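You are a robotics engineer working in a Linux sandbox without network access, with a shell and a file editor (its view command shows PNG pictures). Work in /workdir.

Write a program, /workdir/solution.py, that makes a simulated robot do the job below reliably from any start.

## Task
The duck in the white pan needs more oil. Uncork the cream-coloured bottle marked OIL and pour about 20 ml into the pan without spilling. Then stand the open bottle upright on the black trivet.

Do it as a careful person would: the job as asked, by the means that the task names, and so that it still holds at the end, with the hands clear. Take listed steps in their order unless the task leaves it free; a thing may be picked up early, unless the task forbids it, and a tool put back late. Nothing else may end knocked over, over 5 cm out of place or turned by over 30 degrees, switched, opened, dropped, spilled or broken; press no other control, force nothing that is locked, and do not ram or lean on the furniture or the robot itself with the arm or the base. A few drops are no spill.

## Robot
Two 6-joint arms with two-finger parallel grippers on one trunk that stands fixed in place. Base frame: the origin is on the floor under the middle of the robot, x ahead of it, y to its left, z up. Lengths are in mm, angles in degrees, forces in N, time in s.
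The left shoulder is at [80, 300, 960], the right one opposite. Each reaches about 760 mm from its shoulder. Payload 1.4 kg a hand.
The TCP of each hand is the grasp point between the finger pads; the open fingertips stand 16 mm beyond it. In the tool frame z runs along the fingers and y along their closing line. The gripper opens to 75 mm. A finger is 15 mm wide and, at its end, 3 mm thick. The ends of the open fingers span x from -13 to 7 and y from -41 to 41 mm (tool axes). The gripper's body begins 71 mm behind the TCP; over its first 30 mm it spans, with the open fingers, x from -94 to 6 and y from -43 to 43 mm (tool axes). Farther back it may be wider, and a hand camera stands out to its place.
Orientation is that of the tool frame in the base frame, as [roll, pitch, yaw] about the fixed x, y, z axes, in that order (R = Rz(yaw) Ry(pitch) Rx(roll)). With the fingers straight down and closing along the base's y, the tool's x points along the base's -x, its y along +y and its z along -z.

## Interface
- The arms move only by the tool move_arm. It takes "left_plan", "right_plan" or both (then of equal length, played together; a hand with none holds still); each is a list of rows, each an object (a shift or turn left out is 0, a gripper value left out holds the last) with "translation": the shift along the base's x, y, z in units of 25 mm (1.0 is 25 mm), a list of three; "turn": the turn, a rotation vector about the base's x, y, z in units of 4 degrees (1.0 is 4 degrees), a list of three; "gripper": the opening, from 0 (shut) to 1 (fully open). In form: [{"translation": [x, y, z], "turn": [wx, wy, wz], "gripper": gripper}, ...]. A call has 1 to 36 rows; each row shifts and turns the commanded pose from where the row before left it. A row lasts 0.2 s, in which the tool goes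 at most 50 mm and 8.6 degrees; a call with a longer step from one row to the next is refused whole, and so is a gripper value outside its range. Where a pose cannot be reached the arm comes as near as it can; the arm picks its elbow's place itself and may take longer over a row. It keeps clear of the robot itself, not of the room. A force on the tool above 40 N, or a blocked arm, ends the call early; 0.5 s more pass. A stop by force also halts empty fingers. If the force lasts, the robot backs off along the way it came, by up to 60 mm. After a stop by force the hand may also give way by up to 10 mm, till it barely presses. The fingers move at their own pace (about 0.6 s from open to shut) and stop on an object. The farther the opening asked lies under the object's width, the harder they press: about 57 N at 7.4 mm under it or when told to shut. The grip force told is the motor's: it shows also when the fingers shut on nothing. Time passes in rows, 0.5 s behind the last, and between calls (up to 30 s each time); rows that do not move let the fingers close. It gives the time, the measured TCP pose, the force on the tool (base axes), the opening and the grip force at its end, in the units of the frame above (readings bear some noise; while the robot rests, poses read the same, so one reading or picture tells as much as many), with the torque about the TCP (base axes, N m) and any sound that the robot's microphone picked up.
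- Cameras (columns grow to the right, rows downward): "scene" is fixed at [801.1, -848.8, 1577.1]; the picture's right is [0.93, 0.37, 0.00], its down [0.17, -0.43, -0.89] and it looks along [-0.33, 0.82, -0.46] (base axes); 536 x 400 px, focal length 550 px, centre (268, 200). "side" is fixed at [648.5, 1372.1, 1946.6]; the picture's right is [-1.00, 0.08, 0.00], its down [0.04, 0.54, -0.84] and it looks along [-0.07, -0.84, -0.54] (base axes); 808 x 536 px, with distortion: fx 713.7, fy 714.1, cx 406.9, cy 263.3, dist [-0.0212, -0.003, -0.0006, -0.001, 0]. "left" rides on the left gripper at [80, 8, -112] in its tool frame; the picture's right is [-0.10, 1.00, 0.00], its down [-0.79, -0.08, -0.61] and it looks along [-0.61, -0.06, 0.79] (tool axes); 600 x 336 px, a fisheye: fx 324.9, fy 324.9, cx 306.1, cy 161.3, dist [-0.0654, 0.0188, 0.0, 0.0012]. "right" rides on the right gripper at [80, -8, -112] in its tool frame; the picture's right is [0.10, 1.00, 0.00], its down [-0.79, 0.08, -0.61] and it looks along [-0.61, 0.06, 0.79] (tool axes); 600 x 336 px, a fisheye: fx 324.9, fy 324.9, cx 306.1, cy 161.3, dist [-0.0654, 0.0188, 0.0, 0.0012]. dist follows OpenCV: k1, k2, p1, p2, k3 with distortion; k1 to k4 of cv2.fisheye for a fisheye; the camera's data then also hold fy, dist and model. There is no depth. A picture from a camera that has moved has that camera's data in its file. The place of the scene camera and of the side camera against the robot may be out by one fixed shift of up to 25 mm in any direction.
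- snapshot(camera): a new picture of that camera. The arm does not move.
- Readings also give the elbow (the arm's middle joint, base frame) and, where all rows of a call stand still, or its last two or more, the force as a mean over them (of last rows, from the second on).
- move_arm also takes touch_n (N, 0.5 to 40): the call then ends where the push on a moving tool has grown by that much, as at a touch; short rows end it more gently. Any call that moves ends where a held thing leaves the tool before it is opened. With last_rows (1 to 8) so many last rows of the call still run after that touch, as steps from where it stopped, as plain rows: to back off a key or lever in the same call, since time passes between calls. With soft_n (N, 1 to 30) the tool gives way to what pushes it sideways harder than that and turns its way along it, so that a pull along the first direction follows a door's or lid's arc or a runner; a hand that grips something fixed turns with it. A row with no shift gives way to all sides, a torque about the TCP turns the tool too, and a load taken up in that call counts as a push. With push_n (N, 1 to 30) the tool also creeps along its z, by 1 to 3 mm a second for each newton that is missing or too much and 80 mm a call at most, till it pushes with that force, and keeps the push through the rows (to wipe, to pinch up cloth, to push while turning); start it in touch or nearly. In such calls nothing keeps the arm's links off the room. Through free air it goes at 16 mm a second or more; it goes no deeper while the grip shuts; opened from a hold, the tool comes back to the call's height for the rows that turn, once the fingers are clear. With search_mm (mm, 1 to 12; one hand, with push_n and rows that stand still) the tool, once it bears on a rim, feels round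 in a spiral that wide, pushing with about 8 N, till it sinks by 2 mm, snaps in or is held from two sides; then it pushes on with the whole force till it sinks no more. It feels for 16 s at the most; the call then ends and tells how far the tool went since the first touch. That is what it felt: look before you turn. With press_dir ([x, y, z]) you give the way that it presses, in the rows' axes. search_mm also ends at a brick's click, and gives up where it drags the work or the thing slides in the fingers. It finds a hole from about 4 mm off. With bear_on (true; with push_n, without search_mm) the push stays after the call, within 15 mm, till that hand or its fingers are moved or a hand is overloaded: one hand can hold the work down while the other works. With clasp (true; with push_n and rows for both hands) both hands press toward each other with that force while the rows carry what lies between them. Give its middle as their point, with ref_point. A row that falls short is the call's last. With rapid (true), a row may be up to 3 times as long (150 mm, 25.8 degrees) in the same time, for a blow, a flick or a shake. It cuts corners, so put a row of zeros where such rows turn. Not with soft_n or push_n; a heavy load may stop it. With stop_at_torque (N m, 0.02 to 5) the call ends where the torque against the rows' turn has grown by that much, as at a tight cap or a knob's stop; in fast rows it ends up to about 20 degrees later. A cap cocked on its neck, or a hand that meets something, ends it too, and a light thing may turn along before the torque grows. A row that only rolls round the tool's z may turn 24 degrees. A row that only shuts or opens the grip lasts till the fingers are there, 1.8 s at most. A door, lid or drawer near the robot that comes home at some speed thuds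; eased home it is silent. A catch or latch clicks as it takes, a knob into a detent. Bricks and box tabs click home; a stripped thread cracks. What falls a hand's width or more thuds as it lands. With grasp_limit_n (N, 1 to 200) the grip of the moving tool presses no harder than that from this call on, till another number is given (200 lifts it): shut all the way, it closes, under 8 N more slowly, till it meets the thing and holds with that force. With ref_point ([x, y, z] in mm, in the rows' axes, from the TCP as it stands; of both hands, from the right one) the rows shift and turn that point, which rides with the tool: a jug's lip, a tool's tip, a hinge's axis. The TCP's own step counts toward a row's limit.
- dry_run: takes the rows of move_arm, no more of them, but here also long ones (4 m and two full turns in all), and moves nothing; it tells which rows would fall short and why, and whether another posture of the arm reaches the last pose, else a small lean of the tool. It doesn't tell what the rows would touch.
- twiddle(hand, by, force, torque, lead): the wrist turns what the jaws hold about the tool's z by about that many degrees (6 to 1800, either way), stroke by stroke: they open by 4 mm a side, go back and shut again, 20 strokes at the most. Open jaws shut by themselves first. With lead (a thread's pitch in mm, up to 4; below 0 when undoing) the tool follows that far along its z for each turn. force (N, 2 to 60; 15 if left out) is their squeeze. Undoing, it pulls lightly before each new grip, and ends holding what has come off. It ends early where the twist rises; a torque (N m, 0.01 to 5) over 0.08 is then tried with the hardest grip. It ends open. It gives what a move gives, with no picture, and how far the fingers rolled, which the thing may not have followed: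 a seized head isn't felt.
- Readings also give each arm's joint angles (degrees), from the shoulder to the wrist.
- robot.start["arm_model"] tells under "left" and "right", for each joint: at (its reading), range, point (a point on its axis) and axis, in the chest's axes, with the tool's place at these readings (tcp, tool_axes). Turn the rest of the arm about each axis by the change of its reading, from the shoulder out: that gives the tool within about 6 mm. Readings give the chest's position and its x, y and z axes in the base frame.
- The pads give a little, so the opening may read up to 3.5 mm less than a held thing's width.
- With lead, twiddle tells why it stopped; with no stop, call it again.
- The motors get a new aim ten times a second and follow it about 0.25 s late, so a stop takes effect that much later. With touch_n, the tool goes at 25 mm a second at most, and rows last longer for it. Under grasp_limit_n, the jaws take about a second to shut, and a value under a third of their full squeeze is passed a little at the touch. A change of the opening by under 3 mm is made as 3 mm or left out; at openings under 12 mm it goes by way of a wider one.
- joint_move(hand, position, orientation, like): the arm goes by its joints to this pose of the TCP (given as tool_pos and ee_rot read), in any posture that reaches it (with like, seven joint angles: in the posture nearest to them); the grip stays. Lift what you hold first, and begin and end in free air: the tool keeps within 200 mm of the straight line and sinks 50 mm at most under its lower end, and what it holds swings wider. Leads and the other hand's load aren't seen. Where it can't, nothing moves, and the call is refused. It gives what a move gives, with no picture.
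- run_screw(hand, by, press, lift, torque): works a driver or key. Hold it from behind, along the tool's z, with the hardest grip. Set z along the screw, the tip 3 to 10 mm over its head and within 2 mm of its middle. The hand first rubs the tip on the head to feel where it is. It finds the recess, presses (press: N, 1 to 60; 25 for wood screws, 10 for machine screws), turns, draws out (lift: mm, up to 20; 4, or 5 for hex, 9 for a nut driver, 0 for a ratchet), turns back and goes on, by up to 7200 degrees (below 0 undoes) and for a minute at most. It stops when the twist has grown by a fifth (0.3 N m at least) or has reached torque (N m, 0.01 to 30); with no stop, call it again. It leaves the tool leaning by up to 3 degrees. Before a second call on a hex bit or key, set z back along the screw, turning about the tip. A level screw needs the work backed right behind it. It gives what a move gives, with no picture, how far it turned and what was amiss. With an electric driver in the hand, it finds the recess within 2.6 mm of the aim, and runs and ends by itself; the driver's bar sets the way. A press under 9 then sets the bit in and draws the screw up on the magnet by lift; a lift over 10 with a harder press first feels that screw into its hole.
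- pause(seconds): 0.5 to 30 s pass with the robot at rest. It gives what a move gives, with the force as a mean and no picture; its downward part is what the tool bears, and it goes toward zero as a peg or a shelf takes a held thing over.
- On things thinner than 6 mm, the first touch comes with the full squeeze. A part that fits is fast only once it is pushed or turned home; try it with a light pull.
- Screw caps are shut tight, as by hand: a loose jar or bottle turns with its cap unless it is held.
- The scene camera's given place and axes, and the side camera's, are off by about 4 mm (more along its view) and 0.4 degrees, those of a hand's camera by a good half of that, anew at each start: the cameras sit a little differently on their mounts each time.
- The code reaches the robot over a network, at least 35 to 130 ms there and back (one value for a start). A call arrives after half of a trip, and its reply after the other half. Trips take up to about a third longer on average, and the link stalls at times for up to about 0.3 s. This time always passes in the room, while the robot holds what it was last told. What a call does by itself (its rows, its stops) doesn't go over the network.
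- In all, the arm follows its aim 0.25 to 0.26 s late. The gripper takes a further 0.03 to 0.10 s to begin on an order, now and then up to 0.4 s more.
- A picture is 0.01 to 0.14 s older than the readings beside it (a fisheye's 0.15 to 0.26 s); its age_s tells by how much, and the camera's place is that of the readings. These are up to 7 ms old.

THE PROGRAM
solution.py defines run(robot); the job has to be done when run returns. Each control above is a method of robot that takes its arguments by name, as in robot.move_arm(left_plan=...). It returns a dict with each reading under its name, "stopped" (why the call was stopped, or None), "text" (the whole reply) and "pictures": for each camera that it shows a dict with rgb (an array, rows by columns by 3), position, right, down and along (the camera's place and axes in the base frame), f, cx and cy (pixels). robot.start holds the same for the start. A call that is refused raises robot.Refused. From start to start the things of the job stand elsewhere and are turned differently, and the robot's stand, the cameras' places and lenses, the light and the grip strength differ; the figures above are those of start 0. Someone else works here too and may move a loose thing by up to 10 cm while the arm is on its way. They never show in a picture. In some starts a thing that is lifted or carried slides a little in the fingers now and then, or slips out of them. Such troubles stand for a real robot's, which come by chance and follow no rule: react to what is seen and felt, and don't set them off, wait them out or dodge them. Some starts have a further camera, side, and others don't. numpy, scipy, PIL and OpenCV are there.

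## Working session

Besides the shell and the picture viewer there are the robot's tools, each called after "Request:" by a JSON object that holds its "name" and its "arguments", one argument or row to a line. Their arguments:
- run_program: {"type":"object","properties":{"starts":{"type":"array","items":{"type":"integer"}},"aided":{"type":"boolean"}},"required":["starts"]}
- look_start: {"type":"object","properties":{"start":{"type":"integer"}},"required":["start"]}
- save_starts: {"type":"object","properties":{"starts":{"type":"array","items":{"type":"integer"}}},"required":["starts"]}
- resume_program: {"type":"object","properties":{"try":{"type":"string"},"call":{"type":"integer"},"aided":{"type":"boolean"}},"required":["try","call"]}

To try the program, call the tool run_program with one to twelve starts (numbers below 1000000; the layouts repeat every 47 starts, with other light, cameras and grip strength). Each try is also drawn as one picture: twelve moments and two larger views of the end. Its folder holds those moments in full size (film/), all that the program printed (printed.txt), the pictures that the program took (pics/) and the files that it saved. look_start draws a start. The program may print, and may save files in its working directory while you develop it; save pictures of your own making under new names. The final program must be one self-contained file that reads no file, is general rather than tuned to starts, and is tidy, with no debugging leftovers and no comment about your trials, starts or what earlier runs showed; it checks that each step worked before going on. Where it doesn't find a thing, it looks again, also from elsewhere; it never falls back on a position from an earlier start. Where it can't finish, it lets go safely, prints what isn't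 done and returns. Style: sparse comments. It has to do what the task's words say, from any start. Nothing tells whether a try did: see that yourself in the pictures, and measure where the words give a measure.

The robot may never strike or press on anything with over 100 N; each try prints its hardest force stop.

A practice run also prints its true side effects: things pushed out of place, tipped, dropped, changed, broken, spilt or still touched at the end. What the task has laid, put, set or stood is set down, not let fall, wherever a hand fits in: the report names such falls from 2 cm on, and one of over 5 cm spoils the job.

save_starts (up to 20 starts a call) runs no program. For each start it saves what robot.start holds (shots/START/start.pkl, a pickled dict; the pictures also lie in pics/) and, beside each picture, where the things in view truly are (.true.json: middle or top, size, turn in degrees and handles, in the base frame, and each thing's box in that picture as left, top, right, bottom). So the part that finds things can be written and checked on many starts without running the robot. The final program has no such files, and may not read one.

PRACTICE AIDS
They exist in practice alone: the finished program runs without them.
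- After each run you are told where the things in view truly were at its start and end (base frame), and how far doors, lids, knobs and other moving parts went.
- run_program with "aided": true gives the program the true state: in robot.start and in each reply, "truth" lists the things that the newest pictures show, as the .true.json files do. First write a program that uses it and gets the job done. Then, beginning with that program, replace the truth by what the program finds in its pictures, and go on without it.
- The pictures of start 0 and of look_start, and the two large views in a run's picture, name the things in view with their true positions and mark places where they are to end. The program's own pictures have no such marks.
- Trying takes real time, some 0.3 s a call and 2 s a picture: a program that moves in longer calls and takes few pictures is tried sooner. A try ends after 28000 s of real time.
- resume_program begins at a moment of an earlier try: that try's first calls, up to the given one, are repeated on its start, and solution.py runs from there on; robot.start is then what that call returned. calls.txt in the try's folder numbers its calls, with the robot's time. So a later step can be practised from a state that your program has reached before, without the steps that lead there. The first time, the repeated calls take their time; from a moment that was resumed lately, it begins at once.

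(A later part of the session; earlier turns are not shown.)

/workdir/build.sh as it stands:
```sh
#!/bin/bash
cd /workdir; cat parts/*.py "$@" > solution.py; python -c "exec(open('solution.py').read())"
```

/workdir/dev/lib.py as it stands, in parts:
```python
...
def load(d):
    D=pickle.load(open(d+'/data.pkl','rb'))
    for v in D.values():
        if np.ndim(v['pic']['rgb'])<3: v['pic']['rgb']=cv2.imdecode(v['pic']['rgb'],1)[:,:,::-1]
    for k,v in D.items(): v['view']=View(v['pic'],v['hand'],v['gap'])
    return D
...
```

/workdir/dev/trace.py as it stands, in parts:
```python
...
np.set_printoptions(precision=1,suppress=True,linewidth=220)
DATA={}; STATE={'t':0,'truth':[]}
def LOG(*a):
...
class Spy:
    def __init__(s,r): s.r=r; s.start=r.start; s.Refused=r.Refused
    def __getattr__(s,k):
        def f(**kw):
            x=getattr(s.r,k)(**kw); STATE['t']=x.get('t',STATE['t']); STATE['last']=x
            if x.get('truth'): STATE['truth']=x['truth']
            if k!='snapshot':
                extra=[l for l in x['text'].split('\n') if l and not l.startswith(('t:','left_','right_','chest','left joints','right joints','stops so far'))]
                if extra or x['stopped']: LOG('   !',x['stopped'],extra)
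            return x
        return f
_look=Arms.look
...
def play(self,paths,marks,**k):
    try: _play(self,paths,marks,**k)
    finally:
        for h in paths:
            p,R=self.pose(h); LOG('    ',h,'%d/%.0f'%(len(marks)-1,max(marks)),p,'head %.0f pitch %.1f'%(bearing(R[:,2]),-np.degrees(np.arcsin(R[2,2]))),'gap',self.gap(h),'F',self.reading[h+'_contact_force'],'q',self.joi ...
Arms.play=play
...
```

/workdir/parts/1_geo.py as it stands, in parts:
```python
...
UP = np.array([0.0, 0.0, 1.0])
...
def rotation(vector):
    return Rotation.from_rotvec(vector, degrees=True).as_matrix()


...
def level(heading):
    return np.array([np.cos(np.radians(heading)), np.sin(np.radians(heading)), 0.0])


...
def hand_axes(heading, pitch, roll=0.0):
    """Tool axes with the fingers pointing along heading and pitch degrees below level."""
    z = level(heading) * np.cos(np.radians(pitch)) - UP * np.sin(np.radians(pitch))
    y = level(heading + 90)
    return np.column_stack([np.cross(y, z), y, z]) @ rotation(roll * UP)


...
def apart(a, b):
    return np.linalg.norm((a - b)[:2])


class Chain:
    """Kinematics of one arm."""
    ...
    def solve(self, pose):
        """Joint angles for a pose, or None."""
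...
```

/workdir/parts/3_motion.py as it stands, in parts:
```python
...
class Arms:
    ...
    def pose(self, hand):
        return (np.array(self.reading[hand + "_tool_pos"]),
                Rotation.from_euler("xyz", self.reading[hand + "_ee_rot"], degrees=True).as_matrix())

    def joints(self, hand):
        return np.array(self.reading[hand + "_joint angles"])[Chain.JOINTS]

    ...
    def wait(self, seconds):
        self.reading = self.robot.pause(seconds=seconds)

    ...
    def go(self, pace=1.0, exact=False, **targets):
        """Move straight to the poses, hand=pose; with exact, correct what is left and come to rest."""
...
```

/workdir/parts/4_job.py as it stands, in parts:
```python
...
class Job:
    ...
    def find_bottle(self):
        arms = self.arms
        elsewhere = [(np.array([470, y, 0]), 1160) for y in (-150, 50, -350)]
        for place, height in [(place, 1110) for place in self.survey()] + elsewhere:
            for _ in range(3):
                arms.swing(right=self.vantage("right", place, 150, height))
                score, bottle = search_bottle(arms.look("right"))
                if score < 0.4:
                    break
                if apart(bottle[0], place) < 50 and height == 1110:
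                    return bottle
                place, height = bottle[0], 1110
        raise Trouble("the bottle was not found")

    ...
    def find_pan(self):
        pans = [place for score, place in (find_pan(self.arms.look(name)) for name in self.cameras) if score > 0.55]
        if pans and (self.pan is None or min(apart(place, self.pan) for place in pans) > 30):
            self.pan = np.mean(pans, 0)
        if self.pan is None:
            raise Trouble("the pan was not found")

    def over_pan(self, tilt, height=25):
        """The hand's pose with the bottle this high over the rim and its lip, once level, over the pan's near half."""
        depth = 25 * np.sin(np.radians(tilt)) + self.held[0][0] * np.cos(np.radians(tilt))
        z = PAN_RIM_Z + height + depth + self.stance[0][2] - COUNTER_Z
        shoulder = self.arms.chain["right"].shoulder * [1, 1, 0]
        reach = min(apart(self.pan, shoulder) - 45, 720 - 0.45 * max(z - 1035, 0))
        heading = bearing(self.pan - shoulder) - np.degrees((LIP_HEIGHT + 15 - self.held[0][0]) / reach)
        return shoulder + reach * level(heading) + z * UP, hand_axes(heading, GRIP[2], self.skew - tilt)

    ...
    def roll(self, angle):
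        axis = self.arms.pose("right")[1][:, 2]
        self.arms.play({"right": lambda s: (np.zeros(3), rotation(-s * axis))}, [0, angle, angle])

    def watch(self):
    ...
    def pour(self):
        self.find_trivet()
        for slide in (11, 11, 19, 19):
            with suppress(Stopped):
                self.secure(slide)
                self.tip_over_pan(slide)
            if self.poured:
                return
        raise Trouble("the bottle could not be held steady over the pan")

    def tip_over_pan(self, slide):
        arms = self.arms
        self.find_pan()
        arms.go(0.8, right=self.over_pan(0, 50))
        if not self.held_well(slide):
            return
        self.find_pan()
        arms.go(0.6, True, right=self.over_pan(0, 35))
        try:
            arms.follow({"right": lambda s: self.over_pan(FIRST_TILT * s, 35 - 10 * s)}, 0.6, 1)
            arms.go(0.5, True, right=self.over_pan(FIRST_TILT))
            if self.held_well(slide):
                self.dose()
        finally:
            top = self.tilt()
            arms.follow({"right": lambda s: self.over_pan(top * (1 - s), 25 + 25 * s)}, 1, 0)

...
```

Request:
{"name": "resume_program", "arguments": {
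  "try": "036_start10",
  "call": 125,
  "aided": true
}}

```text
start 10: the program ran to its end; ended at 193 s after 58 calls; force stops 0; side effects: oil is still touched; picture: runs/038_start10/film.png
truly, at the start (base frame, mm): oil bottle middle [514.0, -119.0, 976.0], turned 45.0 degrees; shallow casserole pan middle [770.0, -60.0, 934.0], turned -90.0 degrees; trivet top [430.0, 80.0, 918.0], turned -90.0 degrees; trivet middle [430.0, 80.0, 909.0], turned -90.0 degrees; hob power key middle [624.0, 60.0, 905.0], slid to -0.0 (shut 0.0, open 2.0); cork stopper middle [514.0, -119.0, 1055.0], turned 45.0 degrees; top drawer unit drawer middle [640.0, 400.0, 777.0], slid to 0.0 (shut 0.0, open 635.0); slotted turner middle [758.0, 267.0, 916.0], turned -2.0 degrees; steel mixing bowl middle [715.0, 450.0, 950.0], turned -90.0 degrees; minus key middle [624.0, 15.0, 905.0], slid to -0.0 (shut 0.0, open 2.0)
truly, at the end (base frame, mm): oil bottle middle [736.0, -165.0, 1085.0], turned 13.0 degrees; shallow casserole pan middle [770.0, -60.0, 934.0], turned -90.0 degrees; trivet top [430.0, 80.0, 918.0], turned -90.0 degrees; duck piece middle [704.0, -158.0, 924.0], turned -90.0 degrees; duck piece middle [760.0, -149.0, 925.0], turned -90.0 degrees; duck piece middle [720.0, -168.0, 921.0], turned -90.0 degrees; duck piece middle [728.0, -144.0, 922.0], turned -90.0 degrees; duck piece middle [774.0, -174.0, 924.0], turned -90.0 degrees; duck piece middle [704.0, -120.0, 920.0], turned -90.0 degrees; duck piece middle [680.0, -140.0, 921.0], turned -90.0 degrees; duck piece middle [761.0, -120.0, 918.0], turned -90.0 degrees; duck piece middle [792.0, -150.0, 919.0], turned -90.0 degrees; duck piece middle [690.0, -104.0, 923.0], turned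 -90.0 degrees; duck piece middle [803.0, -165.0, 924.0], turned -90.0 degrees; duck piece middle [788.0, -105.0, 924.0], turned -90.0 degrees; duck piece middle [765.0, -92.0, 922.0], turned -90.0 degrees
truly, parts that move: hob power key slides from 0 (shut) to 2 (open) mm: -0 at the start, -0 to -0 on the way, -0 at the end; top drawer unit drawer slides from 0 (shut) to 635 (open) mm: 0 at the start, 0 to 0 on the way, 0 at the end; minus key slides from 0 (shut) to 2 (open) mm: -0 at the start, -0 to -0 on the way, -0 at the end; right zone key slides from 0 (shut) to 2 (open) mm: -0 at the start, -0 to -0 on the way, -0 at the end; middle zone key slides from 0 (shut) to 2 (open) mm: -0 at the start, -0 to -0 on the way, -0 at the end; left zone key slides from 0 (shut) to 2 (open) mm: -0 at the start, -0 to -0 on the way, -0 at the end; plus key slides from 0 (shut) to 2 (open) mm: -0 at the start, -0 to -0 on the way, -0 at the end
79.2 [691.1, -170.5, 1132.1] [-179.1, 76.7, -167.3] [9.6, 3.1, 3.6] [-0.08, 0.09, -0.05] [11.5, 35.9, 0.0, 55.0, 12.4, 89.8, -0.3] None    TRUE ([706.0, -171.0, 1088.0], 1) [ 569.  -203.7 1081.4] 0.251
wait 180.4 [691.1, -170.5, 1132.0] [-179.2, 76.7, -167.3] [9.4, 3.0, 2.5] [-0.05, 0.07, -0.03] [11.5, 35.9, 0.0, 55.0, 12.4, 89.8, -0.3] None    TRUE ([706.0, -171.0, 1088.0], 1) [ 569.  -203.7 1081.3] 0.243
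wait 181.6 [691.1, -170.6, 1131.9] [-179.2, 76.7, -167.4] [8.9, 3.2, 2.2] [-0.04, 0.07, -0.04] [11.5, 35.8, 0.0, 55.1, 12.4, 89.8, -0.3] None    TRUE ([706.0, -171.0, 1088.0], 1) [ 568.9 -203.8 1081.2] 0.235
wait 182.7 [691.1, -170.6, 1131.9] [-179.2, 76.7, -167.4] [9.5, 3.1, 1.7] [-0.02, 0.09, -0.06] [11.5, 35.8, 0.0, 55.1, 12.4, 89.8, -0.3] None    TRUE ([706.0, -171.0, 1088.0], 1) [ 568.9 -203.8 1081.2] 0.249
wait 183.9 [691.0, -170.7, 1131.8] [-179.2, 76.6, -167.4] [9.5, 2.0, 2.7] [-0.07, 0.07, -0.03] [11.5, 35.8, 0.0, 55.1, 12.4, 89.7, -0.3] None    TRUE ([706.0, -171.0, 1088.0], 1) [ 568.9 -203.9 1081.1] 0.231
go 185.2 [725.1, -163.1, 1139.7] [179.1, 79.0, -169.1] [-12.7, -2.5, -7.1] [-0.04, -0.18, -0.01] [11.6, 48.3, 0.0, 33.8, 18.9, 89.7, 0.1] None    TRUE ([737.0, -164.0, 1058.0], 3) [ 607.  -195.4 1086. ] 0.246
wait 186.4 [725.0, -163.7, 1133.1] [179.2, 78.0, -169.1] [-15.9, -3.3, -8.8] [0.03, -0.15, -0.03] [11.5, 48.5, 0.0, 34.0, 19.5, 89.7, 0.1] None    TRUE ([736.0, -165.0, 1084.0], 0) [ 604.3 -196.2 1082.1] 0.238
wait 187.5 [725.2, -163.8, 1137.0] [179.1, 78.5, -169.1] [-13.4, -3.0, -7.3] [0.0, -0.19, -0.01] [11.5, 48.5, 0.0, 33.5, 19.5, 89.7, 0.1] None    TRUE ([736.0, -165.0, 1085.0], 0) [ 604.5 -196.2 1082.5] 0.253
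wait 188.7 [725.3, -163.9, 1137.1] [179.1, 78.5, -169.1] [-12.8, -3.1, -8.1] [-0.03, -0.14, 0.03] [11.5, 48.6, 0.0, 33.5, 19.5, 89.7, 0.1] None    TRUE ([736.0, -165.0, 1085.0], 0) [ 604.5 -196.2 1082.6] 0.234
wait 189.9 [725.3, -163.9, 1137.1] [179.1, 78.5, -169.1] [-12.4, -2.0, -7.7] [0.02, -0.13, -0.05] [11.5, 48.6, 0.0, 33.4, 19.5, 89.7, 0.1] None    TRUE ([736.0, -165.0, 1085.0], 0) [ 604.5 -196.2 1082.6] 0.226
wait 191.3 [725.4, -163.9, 1137.2] [179.1, 78.5, -169.1] [-12.7, -2.6, -7.6] [-0.08, -0.15, -0.02] [11.5, 48.6, 0.0, 33.4, 19.5, 89.7, 0.1] None    TRUE ([736.0, -165.0, 1085.0], 0) [ 604.6 -196.3 1082.6] 0.221
wait 192.5 [725.4, -163.9, 1137.2] [179.1, 78.5, -169.1] [-12.2, -1.7, -6.7] [0.0, -0.14, 0.0] [11.5, 48.6, 0.0, 33.4, 19.5, 89.7, 0.1] None    TRUE ([736.0, -165.0, 1085.0], 0) [ 604.6 -196.3 1082.7] 0.243
```

```bash
cd /workdir && cat runs/038_start10/printed.txt | cut -c1-260
```

```text
start 156.4 [424.9, -186.6, 1080.0] [-178.4, 73.9, -139.2] [2.2, 0.0, -1.1] [-0.06, 0.02, 0.02] [4.7, -20.1, 0.0, 127.3, 2.1, 57.0, -11.2] None    TRUE ([436.0, -184.0, 1044.0], 3) [ 330.5 -274.8 1035.6] 0.237
go 159.5 [730.4, -162.6, 1122.0] [-168.9, 76.1, -156.8] [-13.0, -3.5, -8.4] [0.01, -0.2, 0.05] [11.8, 52.7, 0.0, 27.5, 23.5, 90.0, -2.7] None    TRUE ([735.0, -169.0, 1038.0], 5) [ 607.9 -199.4 1073.7] 0.241
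wait 160.7 [730.5, -160.5, 1114.2] [-169.9, 75.7, -157.9] [-11.9, -2.9, -8.8] [0.04, -0.22, 0.02] [12.0, 51.8, 0.0, 30.5, 21.7, 90.3, -2.5] None    TRUE ([735.0, -166.0, 1031.0], 6) [ 607.5 -197.2 1065. ] 0.25
wait 162.0 [729.4, -160.7, 1119.2] [-169.8, 75.9, -157.7] [-12.0, -3.5, -7.0] [0.01, -0.15, 0.08] [12.0, 52.0, 0.0, 29.2, 22.6, 90.3, -2.5] None    TRUE ([735.0, -166.0, 1073.0], 3) [ 607.8 -197.  1071.3] 0.231
wait 163.2 [729.3, -160.7, 1120.9] [-169.6, 76.2, -157.6] [-12.7, -2.7, -6.5] [0.0, -0.14, 0.09] [12.0, 52.0, 0.0, 28.9, 22.7, 90.3, -2.5] None    TRUE ([735.0, -166.0, 1073.0], 3) [ 607.8 -196.9 1071.3] 0.243
wait 164.4 [729.3, -160.7, 1120.9] [-169.6, 76.2, -157.6] [-10.9, -3.3, -6.6] [0.02, -0.17, 0.05] [12.0, 52.0, 0.0, 28.9, 22.7, 90.3, -2.5] None    TRUE ([735.0, -166.0, 1073.0], 3) [ 607.9 -196.9 1071.4] 0.248
wait 165.6 [729.3, -160.7, 1121.0] [-169.6, 76.2, -157.6] [-10.8, -1.4, -6.1] [0.02, -0.17, 0.04] [12.0, 52.1, 0.0, 28.9, 22.7, 90.3, -2.5] None    TRUE ([735.0, -166.0, 1073.0], 3) [ 607.9 -196.9 1071.4] 0.23
wait 166.8 [729.4, -160.7, 1121.0] [-169.6, 76.2, -157.6] [-11.0, -2.1, -8.0] [0.0, -0.1, 0.07] [12.0, 52.1, 0.0, 28.8, 22.7, 90.3, -2.5] None    TRUE ([735.0, -166.0, 1073.0], 3) [ 607.9 -196.9 1071.4] 0.221
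go 168.1 [730.7, -162.1, 1075.2] [-179.0, 72.8, -167.1] [17.1, 4.6, 3.2] [-0.09, 0.13, -0.02] [11.6, 50.3, 0.0, 39.7, 17.2, 89.8, -0.4] None    TRUE ([744.0, -162.0, 1071.0], 2) [ 606.3 -196.  1034.6] 0.236
wait 169.2 [731.5, -161.8, 1073.8] [-179.0, 72.9, -167.1] [14.6, 3.3, 2.1] [-0.08, 0.13, 0.02] [11.6, 50.4, 0.0, 40.0, 16.7, 89.8, -0.4] None    TRUE ([741.0, -163.0, 1028.0], 4) [ 606.1 -196.  1031.5] 0.248
wait 170.5 [731.5, -161.9, 1073.8] [-179.0, 72.9, -167.1] [15.0, 3.7, 2.1] [-0.05, 0.11, 0.0] [11.6, 50.4, 0.0, 40.0, 16.7, 89.8, -0.4] None    TRUE ([741.0, -163.0, 1028.0], 4) [ 606.1 -196.1 1031.6] 0.24
wait 171.7 [731.5, -161.9, 1073.9] [-179.0, 72.9, -167.1] [14.0, 3.2, 0.8] [-0.06, 0.11, -0.04] [11.6, 50.4, 0.0, 40.1, 16.7, 89.8, -0.4] None    TRUE ([741.0, -163.0, 1028.0], 4) [ 606.1 -196.2 1031.6] 0.241
wait 172.8 [731.4, -162.0, 1073.9] [-179.0, 72.9, -167.2] [13.6, 2.8, 0.7] [-0.06, 0.11, -0.03] [11.6, 50.4, 0.0, 40.1, 16.7, 89.8, -0.4] None    TRUE ([741.0, -163.0, 1028.0], 4) [ 606.1 -196.2 1031.6] 0.243
wait 174.1 [731.4, -162.1, 1073.9] [-179.0, 72.9, -167.2] [14.7, 2.8, 1.6] [-0.05, 0.1, -0.04] [11.6, 50.3, 0.0, 40.1, 16.7, 89.8, -0.4] None    TRUE ([741.0, -164.0, 1028.0], 4) [ 606.  -196.3 1031.6] 0.244
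wait 175.2 [731.4, -162.2, 1073.9] [-179.0, 72.9, -167.2] [13.5, 2.1, 1.6] [-0.06, 0.13, 0.0] [11.6, 50.3, 0.0, 40.1, 16.7, 89.8, -0.4] None    TRUE ([741.0, -164.0, 1028.0], 4) [ 606.  -196.4 1031.7] 0.236
go 176.8 [691.0, -170.7, 1132.7] [-179.1, 76.8, -167.3] [10.2, 3.0, 2.0] [-0.09, 0.03, -0.05] [11.5, 35.9, 0.0, 54.9, 12.5, 89.7, -0.3] None    TRUE ([706.0, -170.0, 1089.0], 1) [ 569.2 -203.8 1082.1] 0.228
wait 177.9 [691.2, -170.4, 1132.2] [-179.1, 76.7, -167.3] [10.3, 2.2, 2.0] [-0.08, 0.07, -0.04] [11.5, 35.9, 0.0, 55.0, 12.4, 89.8, -0.3] None    TRUE ([706.0, -170.0, 1088.0], 1) [ 569.  -203.6 1081.4] 0.226
wait 179.2 [691.1, -170.5, 1132.1] [-179.1, 76.7, -167.3] [9.6, 3.1, 3.6] [-0.08, 0.09, -0.05] [11.5, 35.9, 0.0, 55.0, 12.4, 89.8, -0.3] None    TRUE ([706.0, -171.0, 1088.0], 1) [ 569.  -203.7 1081.4] 0.251
wait 180.4 [691.1, -170.5, 1132.0] [-179.2, 76.7, -167.3] [9.4, 3.0, 2.5] [-0.05, 0.07, -0.03] [11.5, 35.9, 0.0, 55.0, 12.4, 89.8, -0.3] None    TRUE ([706.0, -171.0, 1088.0], 1) [ 569.  -203.7 1081.3] 0.243
wait 181.6 [691.1, -170.6, 1131.9] [-179.2, 76.7, -167.4] [8.9, 3.2, 2.2] [-0.04, 0.07, -0.04] [11.5, 35.8, 0.0, 55.1, 12.4, 89.8, -0.3] None    TRUE ([706.0, -171.0, 1088.0], 1) [ 568.9 -203.8 1081.2] 0.235
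wait 182.7 [691.1, -170.6, 1131.9] [-179.2, 76.7, -167.4] [9.5, 3.1, 1.7] [-0.02, 0.09, -0.06] [11.5, 35.8, 0.0, 55.1, 12.4, 89.8, -0.3] None    TRUE ([706.0, -171.0, 1088.0], 1) [ 568.9 -203.8 1081.2] 0.249
wait 183.9 [691.0, -170.7, 1131.8] [-179.2, 76.6, -167.4] [9.5, 2.0, 2.7] [-0.07, 0.07, -0.03] [11.5, 35.8, 0.0, 55.1, 12.4, 89.7, -0.3] None    TRUE ([706.0, -171.0, 1088.0], 1) [ 568.9 -203.9 1081.1] 0.231
go 185.2 [725.1, -163.1, 1139.7] [179.1, 79.0, -169.1] [-12.7, -2.5, -7.1] [-0.04, -0.18, -0.01] [11.6, 48.3, 0.0, 33.8, 18.9, 89.7, 0.1] None    TRUE ([737.0, -164.0, 1058.0], 3) [ 607.  -195.4 1086. ] 0.246
wait 186.4 [725.0, -163.7, 1133.1] [179.2, 78.0, -169.1] [-15.9, -3.3, -8.8] [0.03, -0.15, -0.03] [11.5, 48.5, 0.0, 34.0, 19.5, 89.7, 0.1] None    TRUE ([736.0, -165.0, 1084.0], 0) [ 604.3 -196.2 1082.1] 0.238
wait 187.5 [725.2, -163.8, 1137.0] [179.1, 78.5, -169.1] [-13.4, -3.0, -7.3] [0.0, -0.19, -0.01] [11.5, 48.5, 0.0, 33.5, 19.5, 89.7, 0.1] None    TRUE ([736.0, -165.0, 1085.0], 0) [ 604.5 -196.2 1082.5] 0.253
wait 188.7 [725.3, -163.9, 1137.1] [179.1, 78.5, -169.1] [-12.8, -3.1, -8.1] [-0.03, -0.14, 0.03] [11.5, 48.6, 0.0, 33.5, 19.5, 89.7, 0.1] None    TRUE ([736.0, -165.0, 1085.0], 0) [ 604.5 -196.2 1082.6] 0.234
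wait 189.9 [725.3, -163.9, 1137.1] [179.1, 78.5, -169.1] [-12.4, -2.0, -7.7] [0.02, -0.13, -0.05] [11.5, 48.6, 0.0, 33.4, 19.5, 89.7, 0.1] None    TRUE ([736.0, -165.0, 1085.0], 0) [ 604.5 -196.2 1082.6] 0.226
wait 191.3 [725.4, -163.9, 1137.2] [179.1, 78.5, -169.1] [-12.7, -2.6, -7.6] [-0.08, -0.15, -0.02] [11.5, 48.6, 0.0, 33.4, 19.5, 89.7, 0.1] None    TRUE ([736.0, -165.0, 1085.0], 0) [ 604.6 -196.3 1082.6] 0.221
wait 192.5 [725.4, -163.9, 1137.2] [179.1, 78.5, -169.1] [-12.2, -1.7, -6.7] [0.0, -0.14, 0.0] [11.5, 48.6, 0.0, 33.4, 19.5, 89.7, 0.1] None    TRUE ([736.0, -165.0, 1085.0], 0) [ 604.6 -196.3 1082.7] 0.243
```

```bash
cd /workdir && cat > dev/exp1.py <<'EOF'

def run(robot):
    np.set_printoptions(precision=1,suppress=True,linewidth=200)
    def show(x,tag):
        print(tag,x.get('t'),x.get('right_tool_pos'),x.get('right_ee_rot'),x.get('right_contact_force'),(x.get('stopped') or '')[:60])
    x=robot.pause(seconds=0.5); show(x,'start')
    R=Rotation.from_euler('xyz',x['right_ee_rot'],degrees=True).as_matrix(); ax=R[:,2]
    for i in range(24):
        s=-0.5 if (i//4)%2==0 else 0.5
        x=robot.move_arm(right_plan=[{'turn':(s*ax/4).tolist()}]); show(x,'one')
    for i in range(16):
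        s=-0.5 if (i//4)%2==0 else 0.5
        x=robot.move_arm(right_plan=[{'turn':(s*ax/4).tolist()},{'turn':[0,0,0]}]); show(x,'two')
EOF
cat parts/[123]*.py dev/exp1.py > solution.py
```

```text
(no output)
```

Request:
{"name": "resume_program", "arguments": {
  "try": "036_start10",
  "call": 243
}}

```text
start 10: the program ran to its end; ended at 242 s after 41 calls; force stops 0; side effects: oil tipped; oil is still touched; picture: runs/039_start10/film.png
truly, at the start (base frame, mm): oil bottle middle [514.0, -119.0, 976.0], turned 45.0 degrees; shallow casserole pan middle [770.0, -60.0, 934.0], turned -90.0 degrees; trivet top [430.0, 80.0, 918.0], turned -90.0 degrees; trivet middle [430.0, 80.0, 909.0], turned -90.0 degrees; hob power key middle [624.0, 60.0, 905.0], slid to -0.0 (shut 0.0, open 2.0); cork stopper middle [514.0, -119.0, 1055.0], turned 45.0 degrees; top drawer unit drawer middle [640.0, 400.0, 777.0], slid to 0.0 (shut 0.0, open 635.0); slotted turner middle [758.0, 267.0, 916.0], turned -2.0 degrees; steel mixing bowl middle [715.0, 450.0, 950.0], turned -90.0 degrees; minus key middle [624.0, 15.0, 905.0], slid to -0.0 (shut 0.0, open 2.0)
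truly, at the end (base frame, mm): oil bottle middle [784.0, -172.0, 997.0], turned 33.0 degrees; shallow casserole pan middle [770.0, -60.0, 934.0], turned -90.0 degrees; trivet top [430.0, 80.0, 918.0], turned -90.0 degrees; duck piece middle [760.0, -149.0, 925.0], turned -90.0 degrees; duck piece middle [774.0, -174.0, 924.0], turned -90.0 degrees; duck piece middle [792.0, -150.0, 919.0], turned -90.0 degrees; duck piece middle [803.0, -165.0, 924.0], turned -90.0 degrees; duck piece middle [761.0, -120.0, 918.0], turned -90.0 degrees; duck piece middle [728.0, -144.0, 922.0], turned -90.0 degrees; duck piece middle [720.0, -168.0, 921.0], turned -90.0 degrees; duck piece middle [806.0, -118.0, 923.0], turned -90.0 degrees; duck piece middle [788.0, -105.0, 924.0], turned -90.0 degrees; duck piece middle [703.0, -158.0, 924.0], turned -90.0 degrees; duck piece middle [765.0, -92.0, 922.0], turned -90.0 degrees; duck piece middle [833.0, -122.0, 922.0], turned -90.0 degrees; duck piece middle [704.0, -120.0, 920.0], turned -90.0 degrees
truly, parts that move: hob power key slides from 0 (shut) to 2 (open) mm: -0 at the start, -0 to -0 on the way, -0 at the end; top drawer unit drawer slides from 0 (shut) to 635 (open) mm: 0 at the start, 0 to 0 on the way, 0 at the end; minus key slides from 0 (shut) to 2 (open) mm: -0 at the start, -0 to -0 on the way, -0 at the end; right zone key slides from 0 (shut) to 2 (open) mm: -0 at the start, -0 to -0 on the way, -0 at the end; middle zone key slides from 0 (shut) to 2 (open) mm: -0 at the start, -0 to -0 on the way, -0 at the end; left zone key slides from 0 (shut) to 2 (open) mm: -0 at the start, -0 to -0 on the way, -0 at the end; plus key slides from 0 (shut) to 2 (open) mm: -0 at the start, -0 to -0 on the way, -0 at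 the end
57.3, -154.2, 1031.7] [-106.9, 1.4, -77.3] [5.5, 1.6, 0.4] 
one 213.1 [757.4, -155.3, 1031.8] [-106.9, 1.5, -77.4] [8.1, 1.8, -0.3] 
one 213.8 [757.3, -154.3, 1031.3] [-106.9, 1.5, -77.4] [1.0, 0.1, -1.0] 
one 214.7 [757.4, -154.3, 1031.3] [-106.9, 1.4, -77.3] [1.1, 0.9, -0.9] 
one 215.4 [757.5, -154.2, 1031.0] [-106.9, 1.1, -77.2] [4.0, 0.1, 0.2] 
one 216.4 [757.5, -155.4, 1031.0] [-107.0, 0.7, -77.2] [11.4, 2.9, 0.7] 
one 217.2 [757.5, -155.0, 1030.7] [-107.0, 0.8, -77.2] [3.1, 1.1, -0.7] 
one 218.0 [757.3, -154.3, 1030.6] [-107.1, 0.8, -77.2] [0.8, 0.9, 0.0] 
one 218.8 [757.3, -154.5, 1030.7] [-107.0, 1.0, -77.3] [-1.4, -0.7, -1.1] 
one 219.6 [757.3, -155.1, 1031.0] [-106.9, 1.6, -77.4] [-5.7, -1.9, -2.9] 
one 220.4 [757.1, -153.8, 1031.4] [-106.9, 1.4, -77.3] [1.9, 1.3, -2.4] 
one 221.2 [757.5, -155.1, 1031.3] [-106.9, 1.5, -77.4] [-1.5, -0.5, -2.5] 
one 222.0 [757.7, -155.4, 1031.1] [-106.9, 1.2, -77.4] [2.8, 0.8, 0.1] 
one 222.8 [757.7, -155.0, 1030.5] [-107.0, 0.8, -77.2] [2.5, 0.6, -0.3] 
one 223.6 [757.6, -155.4, 1030.3] [-107.0, 0.8, -77.2] [-5.9, -2.0, -2.6] 
one 224.4 [757.7, -154.9, 1030.6] [-106.9, 0.9, -77.2] [1.9, 0.8, -0.5] 
one 225.2 [757.5, -154.7, 1030.6] [-106.9, 1.0, -77.3] [-3.5, -1.3, -2.1] 
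one 226.0 [757.6, -155.2, 1031.1] [-106.8, 1.5, -77.4] [-4.5, -1.7, -2.1] 
two 227.0 [757.7, -154.9, 1031.0] [-106.8, 1.5, -77.4] [-1.7, -0.2, -2.0] 
two 228.0 [757.7, -154.9, 1031.1] [-106.8, 1.5, -77.4] [1.3, -0.7, -0.6] 
two 229.0 [757.5, -154.9, 1030.5] [-106.9, 1.0, -77.3] [-2.0, -0.5, -2.0] 
two 230.2 [757.3, -154.4, 1030.0] [-107.0, 0.6, -77.2] [-3.9, -1.6, -2.4] 
two 231.3 [757.3, -153.9, 1030.9] [-106.9, 0.7, -77.1] [6.4, 1.6, -0.5] 
two 232.3 [757.5, -155.1, 1030.4] [-107.0, 0.8, -77.2] [-0.2, -0.2, -1.5] 
two 233.3 [757.3, -154.7, 1030.4] [-107.0, 0.8, -77.3] [-2.6, -1.0, -1.9] 
two 234.3 [757.4, -154.7, 1030.9] [-106.8, 1.3, -77.4] [-0.7, -0.5, -1.5] 
two 235.3 [757.4, -154.7, 1030.9] [-106.8, 1.3, -77.4] [-1.1, -0.4, -2.0] 
two 236.3 [757.6, -154.8, 1030.9] [-106.8, 1.2, -77.4] [1.5, 0.8, 0.8] 
two 237.3 [757.7, -155.3, 1031.1] [-106.8, 1.1, -77.3] [0.8, 0.1, -3.2] 
two 238.3 [757.3, -154.3, 1029.9] [-107.0, 0.6, -77.2] [-6.1, -1.9, -2.2] 
two 239.3 [757.5, -154.7, 1030.1] [-106.9, 0.7, -77.2] [-0.3, -0.5, -1.1] 
two 240.3 [757.4, -155.1, 1030.2] [-106.9, 0.8, -77.2] [-6.1, -2.1, -3.7] 
two 241.3 [757.0, -154.6, 1030.6] [-107.0, 1.1, -77.4] [-7.9, -3.0, -2.9] 
two 242.3 [757.4, -154.8, 1031.3] [-106.8, 1.6, -77.6] [0.4, 0.7, -0.8]
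```

```bash
cd /workdir && cat runs/039_start10/printed.txt | cut -c1-200
```

```text
start 206.3 [757.2, -154.8, 1032.4] [-106.9, 2.4, -77.8] [-1.4, -0.6, -0.8] 
one 207.1 [756.8, -155.0, 1031.7] [-107.1, 2.0, -77.7] [-7.7, -2.8, -3.2] 
one 207.9 [757.0, -155.0, 1032.0] [-107.0, 2.0, -77.7] [-0.3, -0.8, -0.9] 
one 208.8 [757.2, -154.9, 1031.7] [-107.2, 1.6, -77.3] [0.2, 0.8, -1.2] 
one 209.7 [757.3, -155.4, 1031.5] [-107.3, 1.0, -77.2] [8.1, 3.1, 0.7] 
one 210.5 [757.5, -155.1, 1030.8] [-107.3, 1.0, -77.2] [-0.8, 0.5, 1.2] 
one 211.3 [756.6, -153.9, 1031.4] [-107.3, 1.1, -77.2] [2.6, -0.1, -0.6] 
one 212.1 [757.3, -154.2, 1031.7] [-106.9, 1.4, -77.3] [5.5, 1.6, 0.4] 
one 213.1 [757.4, -155.3, 1031.8] [-106.9, 1.5, -77.4] [8.1, 1.8, -0.3] 
one 213.8 [757.3, -154.3, 1031.3] [-106.9, 1.5, -77.4] [1.0, 0.1, -1.0] 
one 214.7 [757.4, -154.3, 1031.3] [-106.9, 1.4, -77.3] [1.1, 0.9, -0.9] 
one 215.4 [757.5, -154.2, 1031.0] [-106.9, 1.1, -77.2] [4.0, 0.1, 0.2] 
one 216.4 [757.5, -155.4, 1031.0] [-107.0, 0.7, -77.2] [11.4, 2.9, 0.7] 
one 217.2 [757.5, -155.0, 1030.7] [-107.0, 0.8, -77.2] [3.1, 1.1, -0.7] 
one 218.0 [757.3, -154.3, 1030.6] [-107.1, 0.8, -77.2] [0.8, 0.9, 0.0] 
one 218.8 [757.3, -154.5, 1030.7] [-107.0, 1.0, -77.3] [-1.4, -0.7, -1.1] 
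one 219.6 [757.3, -155.1, 1031.0] [-106.9, 1.6, -77.4] [-5.7, -1.9, -2.9] 
one 220.4 [757.1, -153.8, 1031.4] [-106.9, 1.4, -77.3] [1.9, 1.3, -2.4] 
one 221.2 [757.5, -155.1, 1031.3] [-106.9, 1.5, -77.4] [-1.5, -0.5, -2.5] 
one 222.0 [757.7, -155.4, 1031.1] [-106.9, 1.2, -77.4] [2.8, 0.8, 0.1] 
one 222.8 [757.7, -155.0, 1030.5] [-107.0, 0.8, -77.2] [2.5, 0.6, -0.3] 
one 223.6 [757.6, -155.4, 1030.3] [-107.0, 0.8, -77.2] [-5.9, -2.0, -2.6] 
one 224.4 [757.7, -154.9, 1030.6] [-106.9, 0.9, -77.2] [1.9, 0.8, -0.5] 
one 225.2 [757.5, -154.7, 1030.6] [-106.9, 1.0, -77.3] [-3.5, -1.3, -2.1] 
one 226.0 [757.6, -155.2, 1031.1] [-106.8, 1.5, -77.4] [-4.5, -1.7, -2.1] 
two 227.0 [757.7, -154.9, 1031.0] [-106.8, 1.5, -77.4] [-1.7, -0.2, -2.0] 
two 228.0 [757.7, -154.9, 1031.1] [-106.8, 1.5, -77.4] [1.3, -0.7, -0.6] 
two 229.0 [757.5, -154.9, 1030.5] [-106.9, 1.0, -77.3] [-2.0, -0.5, -2.0] 
two 230.2 [757.3, -154.4, 1030.0] [-107.0, 0.6, -77.2] [-3.9, -1.6, -2.4] 
two 231.3 [757.3, -153.9, 1030.9] [-106.9, 0.7, -77.1] [6.4, 1.6, -0.5] 
two 232.3 [757.5, -155.1, 1030.4] [-107.0, 0.8, -77.2] [-0.2, -0.2, -1.5] 
two 233.3 [757.3, -154.7, 1030.4] [-107.0, 0.8, -77.3] [-2.6, -1.0, -1.9] 
two 234.3 [757.4, -154.7, 1030.9] [-106.8, 1.3, -77.4] [-0.7, -0.5, -1.5] 
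two 235.3 [757.4, -154.7, 1030.9] [-106.8, 1.3, -77.4] [-1.1, -0.4, -2.0] 
two 236.3 [757.6, -154.8, 1030.9] [-106.8, 1.2, -77.4] [1.5, 0.8, 0.8] 
two 237.3 [757.7, -155.3, 1031.1] [-106.8, 1.1, -77.3] [0.8, 0.1, -3.2] 
two 238.3 [757.3, -154.3, 1029.9] [-107.0, 0.6, -77.2] [-6.1, -1.9, -2.2] 
two 239.3 [757.5, -154.7, 1030.1] [-106.9, 0.7, -77.2] [-0.3, -0.5, -1.1] 
two 240.3 [757.4, -155.1, 1030.2] [-106.9, 0.8, -77.2] [-6.1, -2.1, -3.7] 
two 241.3 [757.0, -154.6, 1030.6] [-107.0, 1.1, -77.4] [-7.9, -3.0, -2.9] 
two 242.3 [757.4, -154.8, 1031.3] [-106.8, 1.6, -77.6] [0.4, 0.7, -0.8] 
```

Request:
{"name": "resume_program", "arguments": {
  "try": "036_start10",
  "call": 236
}}

```text
start 10: the program ran to its end; ended at 240 s after 41 calls; force stops 0; side effects: oil tipped; oil is still touched; picture: runs/040_start10/film.png
truly, at the start (base frame, mm): oil bottle middle [514.0, -119.0, 976.0], turned 45.0 degrees; shallow casserole pan middle [770.0, -60.0, 934.0], turned -90.0 degrees; trivet top [430.0, 80.0, 918.0], turned -90.0 degrees; trivet middle [430.0, 80.0, 909.0], turned -90.0 degrees; hob power key middle [624.0, 60.0, 905.0], slid to -0.0 (shut 0.0, open 2.0); cork stopper middle [514.0, -119.0, 1055.0], turned 45.0 degrees; top drawer unit drawer middle [640.0, 400.0, 777.0], slid to 0.0 (shut 0.0, open 635.0); slotted turner middle [758.0, 267.0, 916.0], turned -2.0 degrees; steel mixing bowl middle [715.0, 450.0, 950.0], turned -90.0 degrees; minus key middle [624.0, 15.0, 905.0], slid to -0.0 (shut 0.0, open 2.0)
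truly, at the end (base frame, mm): oil bottle middle [786.0, -179.0, 996.0], turned 32.0 degrees; shallow casserole pan middle [770.0, -60.0, 934.0], turned -90.0 degrees; trivet top [430.0, 80.0, 918.0], turned -90.0 degrees; duck piece middle [760.0, -149.0, 925.0], turned -90.0 degrees; duck piece middle [774.0, -174.0, 924.0], turned -90.0 degrees; duck piece middle [792.0, -150.0, 919.0], turned -90.0 degrees; duck piece middle [803.0, -165.0, 924.0], turned -90.0 degrees; duck piece middle [728.0, -144.0, 922.0], turned -90.0 degrees; duck piece middle [761.0, -120.0, 918.0], turned -90.0 degrees; duck piece middle [720.0, -168.0, 921.0], turned -90.0 degrees; duck piece middle [806.0, -118.0, 923.0], turned -90.0 degrees; duck piece middle [788.0, -105.0, 924.0], turned -90.0 degrees; duck piece middle [704.0, -158.0, 924.0], turned -90.0 degrees; duck piece middle [765.0, -92.0, 922.0], turned -90.0 degrees; duck piece middle [833.0, -122.0, 922.0], turned -90.0 degrees; duck piece middle [704.0, -120.0, 920.0], turned -90.0 degrees
truly, parts that move: hob power key slides from 0 (shut) to 2 (open) mm: -0 at the start, -0 to -0 on the way, -0 at the end; top drawer unit drawer slides from 0 (shut) to 635 (open) mm: 0 at the start, 0 to 0 on the way, 0 at the end; minus key slides from 0 (shut) to 2 (open) mm: -0 at the start, -0 to -0 on the way, -0 at the end; right zone key slides from 0 (shut) to 2 (open) mm: -0 at the start, -0 to -0 on the way, -0 at the end; middle zone key slides from 0 (shut) to 2 (open) mm: -0 at the start, -0 to -0 on the way, -0 at the end; left zone key slides from 0 (shut) to 2 (open) mm: -0 at the start, -0 to -0 on the way, -0 at the end; plus key slides from 0 (shut) to 2 (open) mm: -0 at the start, -0 to -0 on the way, -0 at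 the end
.2, -157.5, 1031.6] [-107.1, 1.8, -77.9] [5.5, 1.5, -0.4] 
one 210.9 [757.3, -156.2, 1031.9] [-106.8, 2.3, -78.2] [5.6, 1.0, 1.2] 
one 211.7 [757.4, -155.8, 1031.7] [-106.7, 2.1, -78.1] [6.6, 1.7, -0.2] 
one 212.5 [757.2, -155.5, 1031.3] [-106.8, 1.9, -78.0] [-0.7, -0.2, -1.0] 
one 213.5 [757.2, -154.9, 1031.2] [-106.8, 1.5, -77.8] [11.4, 3.0, 0.9] 
one 214.2 [757.3, -156.1, 1030.6] [-107.0, 1.1, -77.7] [3.1, 0.5, 0.3] 
one 215.0 [757.3, -155.4, 1029.9] [-107.0, 1.1, -77.7] [-1.8, -0.5, -0.9] 
one 215.8 [757.1, -156.3, 1030.4] [-107.0, 1.2, -77.7] [0.4, -0.2, -1.2] 
one 216.6 [756.8, -154.9, 1030.3] [-106.9, 1.5, -77.8] [-11.7, -4.0, -2.4] 
one 217.4 [757.1, -155.6, 1030.9] [-106.9, 1.8, -77.9] [-4.0, -2.2, -2.3] 
one 218.2 [757.5, -156.1, 1031.2] [-106.8, 1.8, -77.9] [3.6, 1.7, 0.0] 
one 219.0 [757.6, -156.3, 1031.0] [-106.8, 1.7, -77.9] [1.0, 0.4, -0.8] 
one 219.8 [757.6, -157.1, 1031.2] [-106.8, 1.7, -78.0] [6.1, 1.7, 1.3] 
one 220.6 [757.5, -157.0, 1030.7] [-106.9, 1.2, -77.7] [2.9, 1.0, 0.0] 
one 221.4 [757.4, -156.5, 1030.4] [-107.0, 1.2, -77.8] [0.5, 0.6, -0.5] 
one 222.3 [757.4, -156.4, 1030.4] [-106.9, 1.3, -77.8] [-2.9, -0.7, -1.5] 
one 223.2 [757.4, -156.3, 1030.7] [-106.9, 1.4, -77.8] [1.8, 0.0, -1.1] 
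one 223.9 [757.4, -155.6, 1030.7] [-106.7, 2.0, -78.0] [-9.1, -2.8, -2.8] 
two 225.0 [757.5, -156.4, 1031.1] [-106.7, 2.0, -78.0] [-3.1, -1.2, -1.6] 
two 226.0 [757.8, -156.1, 1030.7] [-106.6, 1.8, -78.0] [-4.6, -1.8, -1.0] 
two 226.9 [757.6, -155.7, 1030.8] [-106.6, 1.6, -77.9] [1.6, -0.2, -0.6] 
two 228.0 [757.5, -155.9, 1030.1] [-106.8, 1.1, -77.7] [0.9, 0.2, -1.1] 
two 229.0 [757.3, -156.3, 1030.0] [-106.8, 1.1, -77.8] [-3.5, -0.7, -3.2] 
two 230.0 [757.4, -155.9, 1030.2] [-106.7, 1.2, -77.8] [1.7, 0.8, -0.8] 
two 231.0 [757.4, -156.3, 1030.1] [-106.8, 1.4, -77.8] [-5.1, -1.5, -2.9] 
two 232.0 [757.3, -155.7, 1030.5] [-106.7, 1.6, -77.9] [-1.8, -0.6, -0.6] 
two 233.0 [757.3, -155.7, 1030.5] [-106.7, 1.6, -77.9] [-1.6, -0.4, -2.0] 
two 234.0 [757.5, -155.9, 1030.8] [-106.6, 1.6, -77.9] [1.2, -0.3, -0.8] 
two 235.0 [757.3, -155.6, 1030.5] [-106.7, 1.3, -77.8] [-0.3, -0.3, -1.5] 
two 236.1 [757.1, -155.4, 1029.7] [-106.9, 1.0, -77.7] [2.8, 1.6, 0.4] 
two 237.1 [757.3, -156.3, 1029.9] [-106.9, 1.1, -77.7] [-5.7, -1.2, -2.2] 
two 238.1 [757.3, -156.3, 1029.9] [-106.9, 1.1, -77.7] [-4.1, -1.2, -2.4] 
two 239.1 [757.1, -155.8, 1030.4] [-106.8, 1.6, -77.9] [-5.1, -1.6, -2.7] 
two 240.1 [756.8, -155.3, 1031.7] [-106.9, 2.3, -78.1] [-5.1, -2.0, -3.2]
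```

```bash
cd /workdir && cat runs/040_start10/printed.txt | cut -c1-200
```

```text
start 204.2 [757.1, -155.3, 1033.2] [-106.9, 3.1, -78.2] [3.7, 0.7, 0.3] 
one 204.9 [757.0, -155.1, 1033.1] [-106.9, 3.0, -78.2] [3.6, 0.5, -0.5] 
one 205.8 [757.1, -155.5, 1032.1] [-106.9, 2.3, -78.0] [4.1, 0.7, 0.1] 
one 206.6 [756.9, -155.9, 1031.6] [-107.1, 2.1, -78.0] [-1.9, 0.0, -1.0] 
one 207.3 [757.9, -157.4, 1030.2] [-107.0, 1.0, -77.7] [-3.8, -0.9, 0.3] 
one 208.2 [757.6, -156.9, 1029.7] [-106.9, 1.1, -77.7] [-10.4, -2.4, -3.0] 
one 209.1 [757.0, -155.6, 1030.3] [-107.0, 1.3, -77.7] [-4.6, -0.8, -3.3] 
one 210.1 [757.2, -157.5, 1031.6] [-107.1, 1.8, -77.9] [5.5, 1.5, -0.4] 
one 210.9 [757.3, -156.2, 1031.9] [-106.8, 2.3, -78.2] [5.6, 1.0, 1.2] 
one 211.7 [757.4, -155.8, 1031.7] [-106.7, 2.1, -78.1] [6.6, 1.7, -0.2] 
one 212.5 [757.2, -155.5, 1031.3] [-106.8, 1.9, -78.0] [-0.7, -0.2, -1.0] 
one 213.5 [757.2, -154.9, 1031.2] [-106.8, 1.5, -77.8] [11.4, 3.0, 0.9] 
one 214.2 [757.3, -156.1, 1030.6] [-107.0, 1.1, -77.7] [3.1, 0.5, 0.3] 
one 215.0 [757.3, -155.4, 1029.9] [-107.0, 1.1, -77.7] [-1.8, -0.5, -0.9] 
one 215.8 [757.1, -156.3, 1030.4] [-107.0, 1.2, -77.7] [0.4, -0.2, -1.2] 
one 216.6 [756.8, -154.9, 1030.3] [-106.9, 1.5, -77.8] [-11.7, -4.0, -2.4] 
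one 217.4 [757.1, -155.6, 1030.9] [-106.9, 1.8, -77.9] [-4.0, -2.2, -2.3] 
one 218.2 [757.5, -156.1, 1031.2] [-106.8, 1.8, -77.9] [3.6, 1.7, 0.0] 
one 219.0 [757.6, -156.3, 1031.0] [-106.8, 1.7, -77.9] [1.0, 0.4, -0.8] 
one 219.8 [757.6, -157.1, 1031.2] [-106.8, 1.7, -78.0] [6.1, 1.7, 1.3] 
one 220.6 [757.5, -157.0, 1030.7] [-106.9, 1.2, -77.7] [2.9, 1.0, 0.0] 
one 221.4 [757.4, -156.5, 1030.4] [-107.0, 1.2, -77.8] [0.5, 0.6, -0.5] 
one 222.3 [757.4, -156.4, 1030.4] [-106.9, 1.3, -77.8] [-2.9, -0.7, -1.5] 
one 223.2 [757.4, -156.3, 1030.7] [-106.9, 1.4, -77.8] [1.8, 0.0, -1.1] 
one 223.9 [757.4, -155.6, 1030.7] [-106.7, 2.0, -78.0] [-9.1, -2.8, -2.8] 
two 225.0 [757.5, -156.4, 1031.1] [-106.7, 2.0, -78.0] [-3.1, -1.2, -1.6] 
two 226.0 [757.8, -156.1, 1030.7] [-106.6, 1.8, -78.0] [-4.6, -1.8, -1.0] 
two 226.9 [757.6, -155.7, 1030.8] [-106.6, 1.6, -77.9] [1.6, -0.2, -0.6] 
two 228.0 [757.5, -155.9, 1030.1] [-106.8, 1.1, -77.7] [0.9, 0.2, -1.1] 
two 229.0 [757.3, -156.3, 1030.0] [-106.8, 1.1, -77.8] [-3.5, -0.7, -3.2] 
two 230.0 [757.4, -155.9, 1030.2] [-106.7, 1.2, -77.8] [1.7, 0.8, -0.8] 
two 231.0 [757.4, -156.3, 1030.1] [-106.8, 1.4, -77.8] [-5.1, -1.5, -2.9] 
two 232.0 [757.3, -155.7, 1030.5] [-106.7, 1.6, -77.9] [-1.8, -0.6, -0.6] 
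two 233.0 [757.3, -155.7, 1030.5] [-106.7, 1.6, -77.9] [-1.6, -0.4, -2.0] 
two 234.0 [757.5, -155.9, 1030.8] [-106.6, 1.6, -77.9] [1.2, -0.3, -0.8] 
two 235.0 [757.3, -155.6, 1030.5] [-106.7, 1.3, -77.8] [-0.3, -0.3, -1.5] 
two 236.1 [757.1, -155.4, 1029.7] [-106.9, 1.0, -77.7] [2.8, 1.6, 0.4] 
two 237.1 [757.3, -156.3, 1029.9] [-106.9, 1.1, -77.7] [-5.7, -1.2, -2.2] 
two 238.1 [757.3, -156.3, 1029.9] [-106.9, 1.1, -77.7] [-4.1, -1.2, -2.4] 
two 239.1 [757.1, -155.8, 1030.4] [-106.8, 1.6, -77.9] [-5.1, -1.6, -2.7] 
two 240.1 [756.8, -155.3, 1031.7] [-106.9, 2.3, -78.1] [-5.1, -2.0, -3.2] 
```

```bash
cd /workdir && cat > dev/t17.py <<'EOF'
import pickle,glob
exec(open('parts/1_geo.py').read())
s=pickle.load(open(sorted(glob.glob('shots/*/start.pkl'))[0],'rb'))
c=Chain(s,'right'); print(c.shoulder,c.limits)
sh=c.shoulder*[1,1,0]
for z in (1040,1060,1080,1100,1120,1140,1160):
    row=[]
    for r in (560,580,600,620,640,660,680,700,720):
        q=c.solve((sh+r*level(10)+z*UP,hand_axes(10,14)))
        row.append('%4.0f'%(q[2] if q is not None else -1))
    print(z,*row)
EOF
python dev/t17.py; python - <<'EOF'
import json,glob,collections
P=collections.Counter()
for f in glob.glob('/workdir/shots/*/pics/*scene*.true.json'):
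    T=json.load(open(f)); T=T if isinstance(T,list) else T.get('things',T)
    for t in T:
        if t['name']=='shallow casserole pan' and 'centre' in t: P[tuple(t['centre'][:2])]+=1; S=t
print(P); print(S)
EOF
```

```text
[  59.9 -299.9  919.2] [[-148.  173.]
 [ -88.  118.]
 [   2.  175.]
 [ -88.   88.]
 [   2.  178.]
 [-118.  118.]]
1040  104   98   92   85   78   70   61   49   32
1060  100   95   89   82   75   66   56   43   -1
1080   97   91   85   78   70   61   51   35   -1
1100   93   87   81   74   66   56   43   14   -1
1120   88   82   76   68   60   49   33   -1   -1
1140   83   77   71   62   53   40   -1   -1   -1
1160   78   72   64   55   44   24   -1   -1   -1
Counter({(770.0, -60.0): 17, (770.0, -160.0): 8, (820.0, -210.0): 5, (770.0, -110.0): 4, (770.0, -10.0): 4, (770.0, 40.0): 2})
{'name': 'shallow casserole pan', 'centre': [770.0, -60.0, 934.0], 'size': [374.0, 305.0, 58.0], 'yaw': -90.0, 'tilt': 0, 'foot_top_z': [905.0, 963.0], 'handles': [[778.0, -240.0, 958.0], [761.0, 120.0, 958.0]], 'box': [312, 135, 430, 221]}
```

```bash
cd /workdir && python - <<'EOF'
import glob,re,pickle,numpy as np
for f in sorted(glob.glob('runs/*/log.txt')):
    L=open(f).read().split('\n')
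    for key,pat in (('bottle','see (search_bottle|measure_corked) \d+ (scene|side|right)'),('trivet','see find_trivet'),('pan','see find_pan')):
        P=[]
        for l in L:
            if key=='bottle' and '> grip right' in l: break
            if re.search(pat,l):
                m=re.search(r'true \[(.*?)\]',l)
                if m: P.append([float(x) for x in m.group(1).split(',')])
        if P and np.ptp(np.array(P),axis=0).max()>8: print(f,key,P[0],P[-1])
S=[pickle.load(open(f,'rb')) for f in glob.glob('shots/*/start.pkl')]
print(sorted(set((tuple(np.round(s['chest position'],-1))) for s in S)))
print(sum('side' in s['pictures'] for s in S),len(S))
print(sorted(int(f.split('/')[1]) for f in glob.glob('shots/*/start.pkl') if 'side' not in pickle.load(open(f,'rb'))['pictures']))
print(sorted(set(tuple(np.round(s['arm_model']['right']['point'][0])) for s in S)))
EOF
```

```text
[(np.float64(0.0), np.float64(-0.0), np.float64(960.0))]
40 40
[]
[(np.float64(60.0), np.float64(-300.0), np.float64(-41.0))]<stdin>:4: SyntaxWarning: invalid escape sequence '\d'
```

```bash
cd /workdir && rm -rf dev/parts_v3 && cp -r parts dev/parts_v3 && python - <<'EOF'
import re
p='parts/4_job.py'; s=open(p).read()
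def rep(a,b):
    global s
    assert s.count(a)==1,(a,s.count(a)); s=s.replace(a,b)
rep('''    def over_pan(self, tilt, height=25):''','''    def over_pan(self, tilt, height=30):''')
rep('''        reach = min(apart(self.pan, shoulder) - 45, 720 - 0.45 * max(z - 1035, 0))
''','''        reach = min(apart(self.pan, shoulder) - 65, 700 - max(z - 1060, 0))  # a stretched arm is unsteady
''')
rep('''        axis = self.arms.pose("right")[1][:, 2]
        self.arms.play({"right": lambda s: (np.zeros(3), rotation(-s * axis))}, [0, angle, angle])
''','''        arms = self.arms
        place, axes = arms.pose("right")
        try:
            arms.play({"right": lambda s: (np.zeros(3), rotation(-s * axes[:, 2]))}, [0, angle, angle])
        except Stopped:  # the hand sags after a stop
            arms.go(0.5, right=(place, axes @ rotation(-angle * UP)))
            arms.wait(1)
''')
rep('''for slide in (11, 11, 19, 19):''','''for slide in (11, 11, 15, 19, 19, 19):''')
rep('''self.over_pan(0, 50))''','''self.over_pan(0, 55))''')
rep('''self.over_pan(0, 35))''','''self.over_pan(0, 45))''')
rep('''FIRST_TILT * s, 35 - 10 * s)''','''FIRST_TILT * s, 45 - 15 * s)''')
rep('''top * (1 - s), 25 + 25 * s)''','''top * (1 - s), 30 + 10 * s)''')
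rep('''for name in self.cameras) if score > 0.55]''','''for name in self.cameras) if score > 0.45]''')
open(p,'w').write(s)
p='dev/trace.py'; s=open(p).read()
rep('''            if x.get('truth'): STATE['truth']=x['truth']
''','''            if x.get('truth'): STATE['truth']=x['truth']
            if k=='move_arm':
                for h in ('left','right'):
                    if x['stopped']: CMD[h]=None
                    if CMD.get(h) is not None: CMD[h]=CMD[h]+25*np.sum([r.get('translation',[0,0,0]) for r in kw.get(h+'_plan',[{}])],0)
''')
rep('''DATA={};''','''CMD={}; DATA={};''')
rep('''s.Refused=r.Refused''','''s.Refused=r.Refused; CMD.update({h:np.array(r.start[h+'_tool_pos']) for h in ('left','right')})''')
rep(''''q',self.joints(h).round())''',''''q',self.joints(h).round(),'' if CMD.get(h) is None else (CMD[h]-p).round())''')
open(p,'w').write(s)
EOF
./build.sh dev/trace.py
```

```text
(no output)
```

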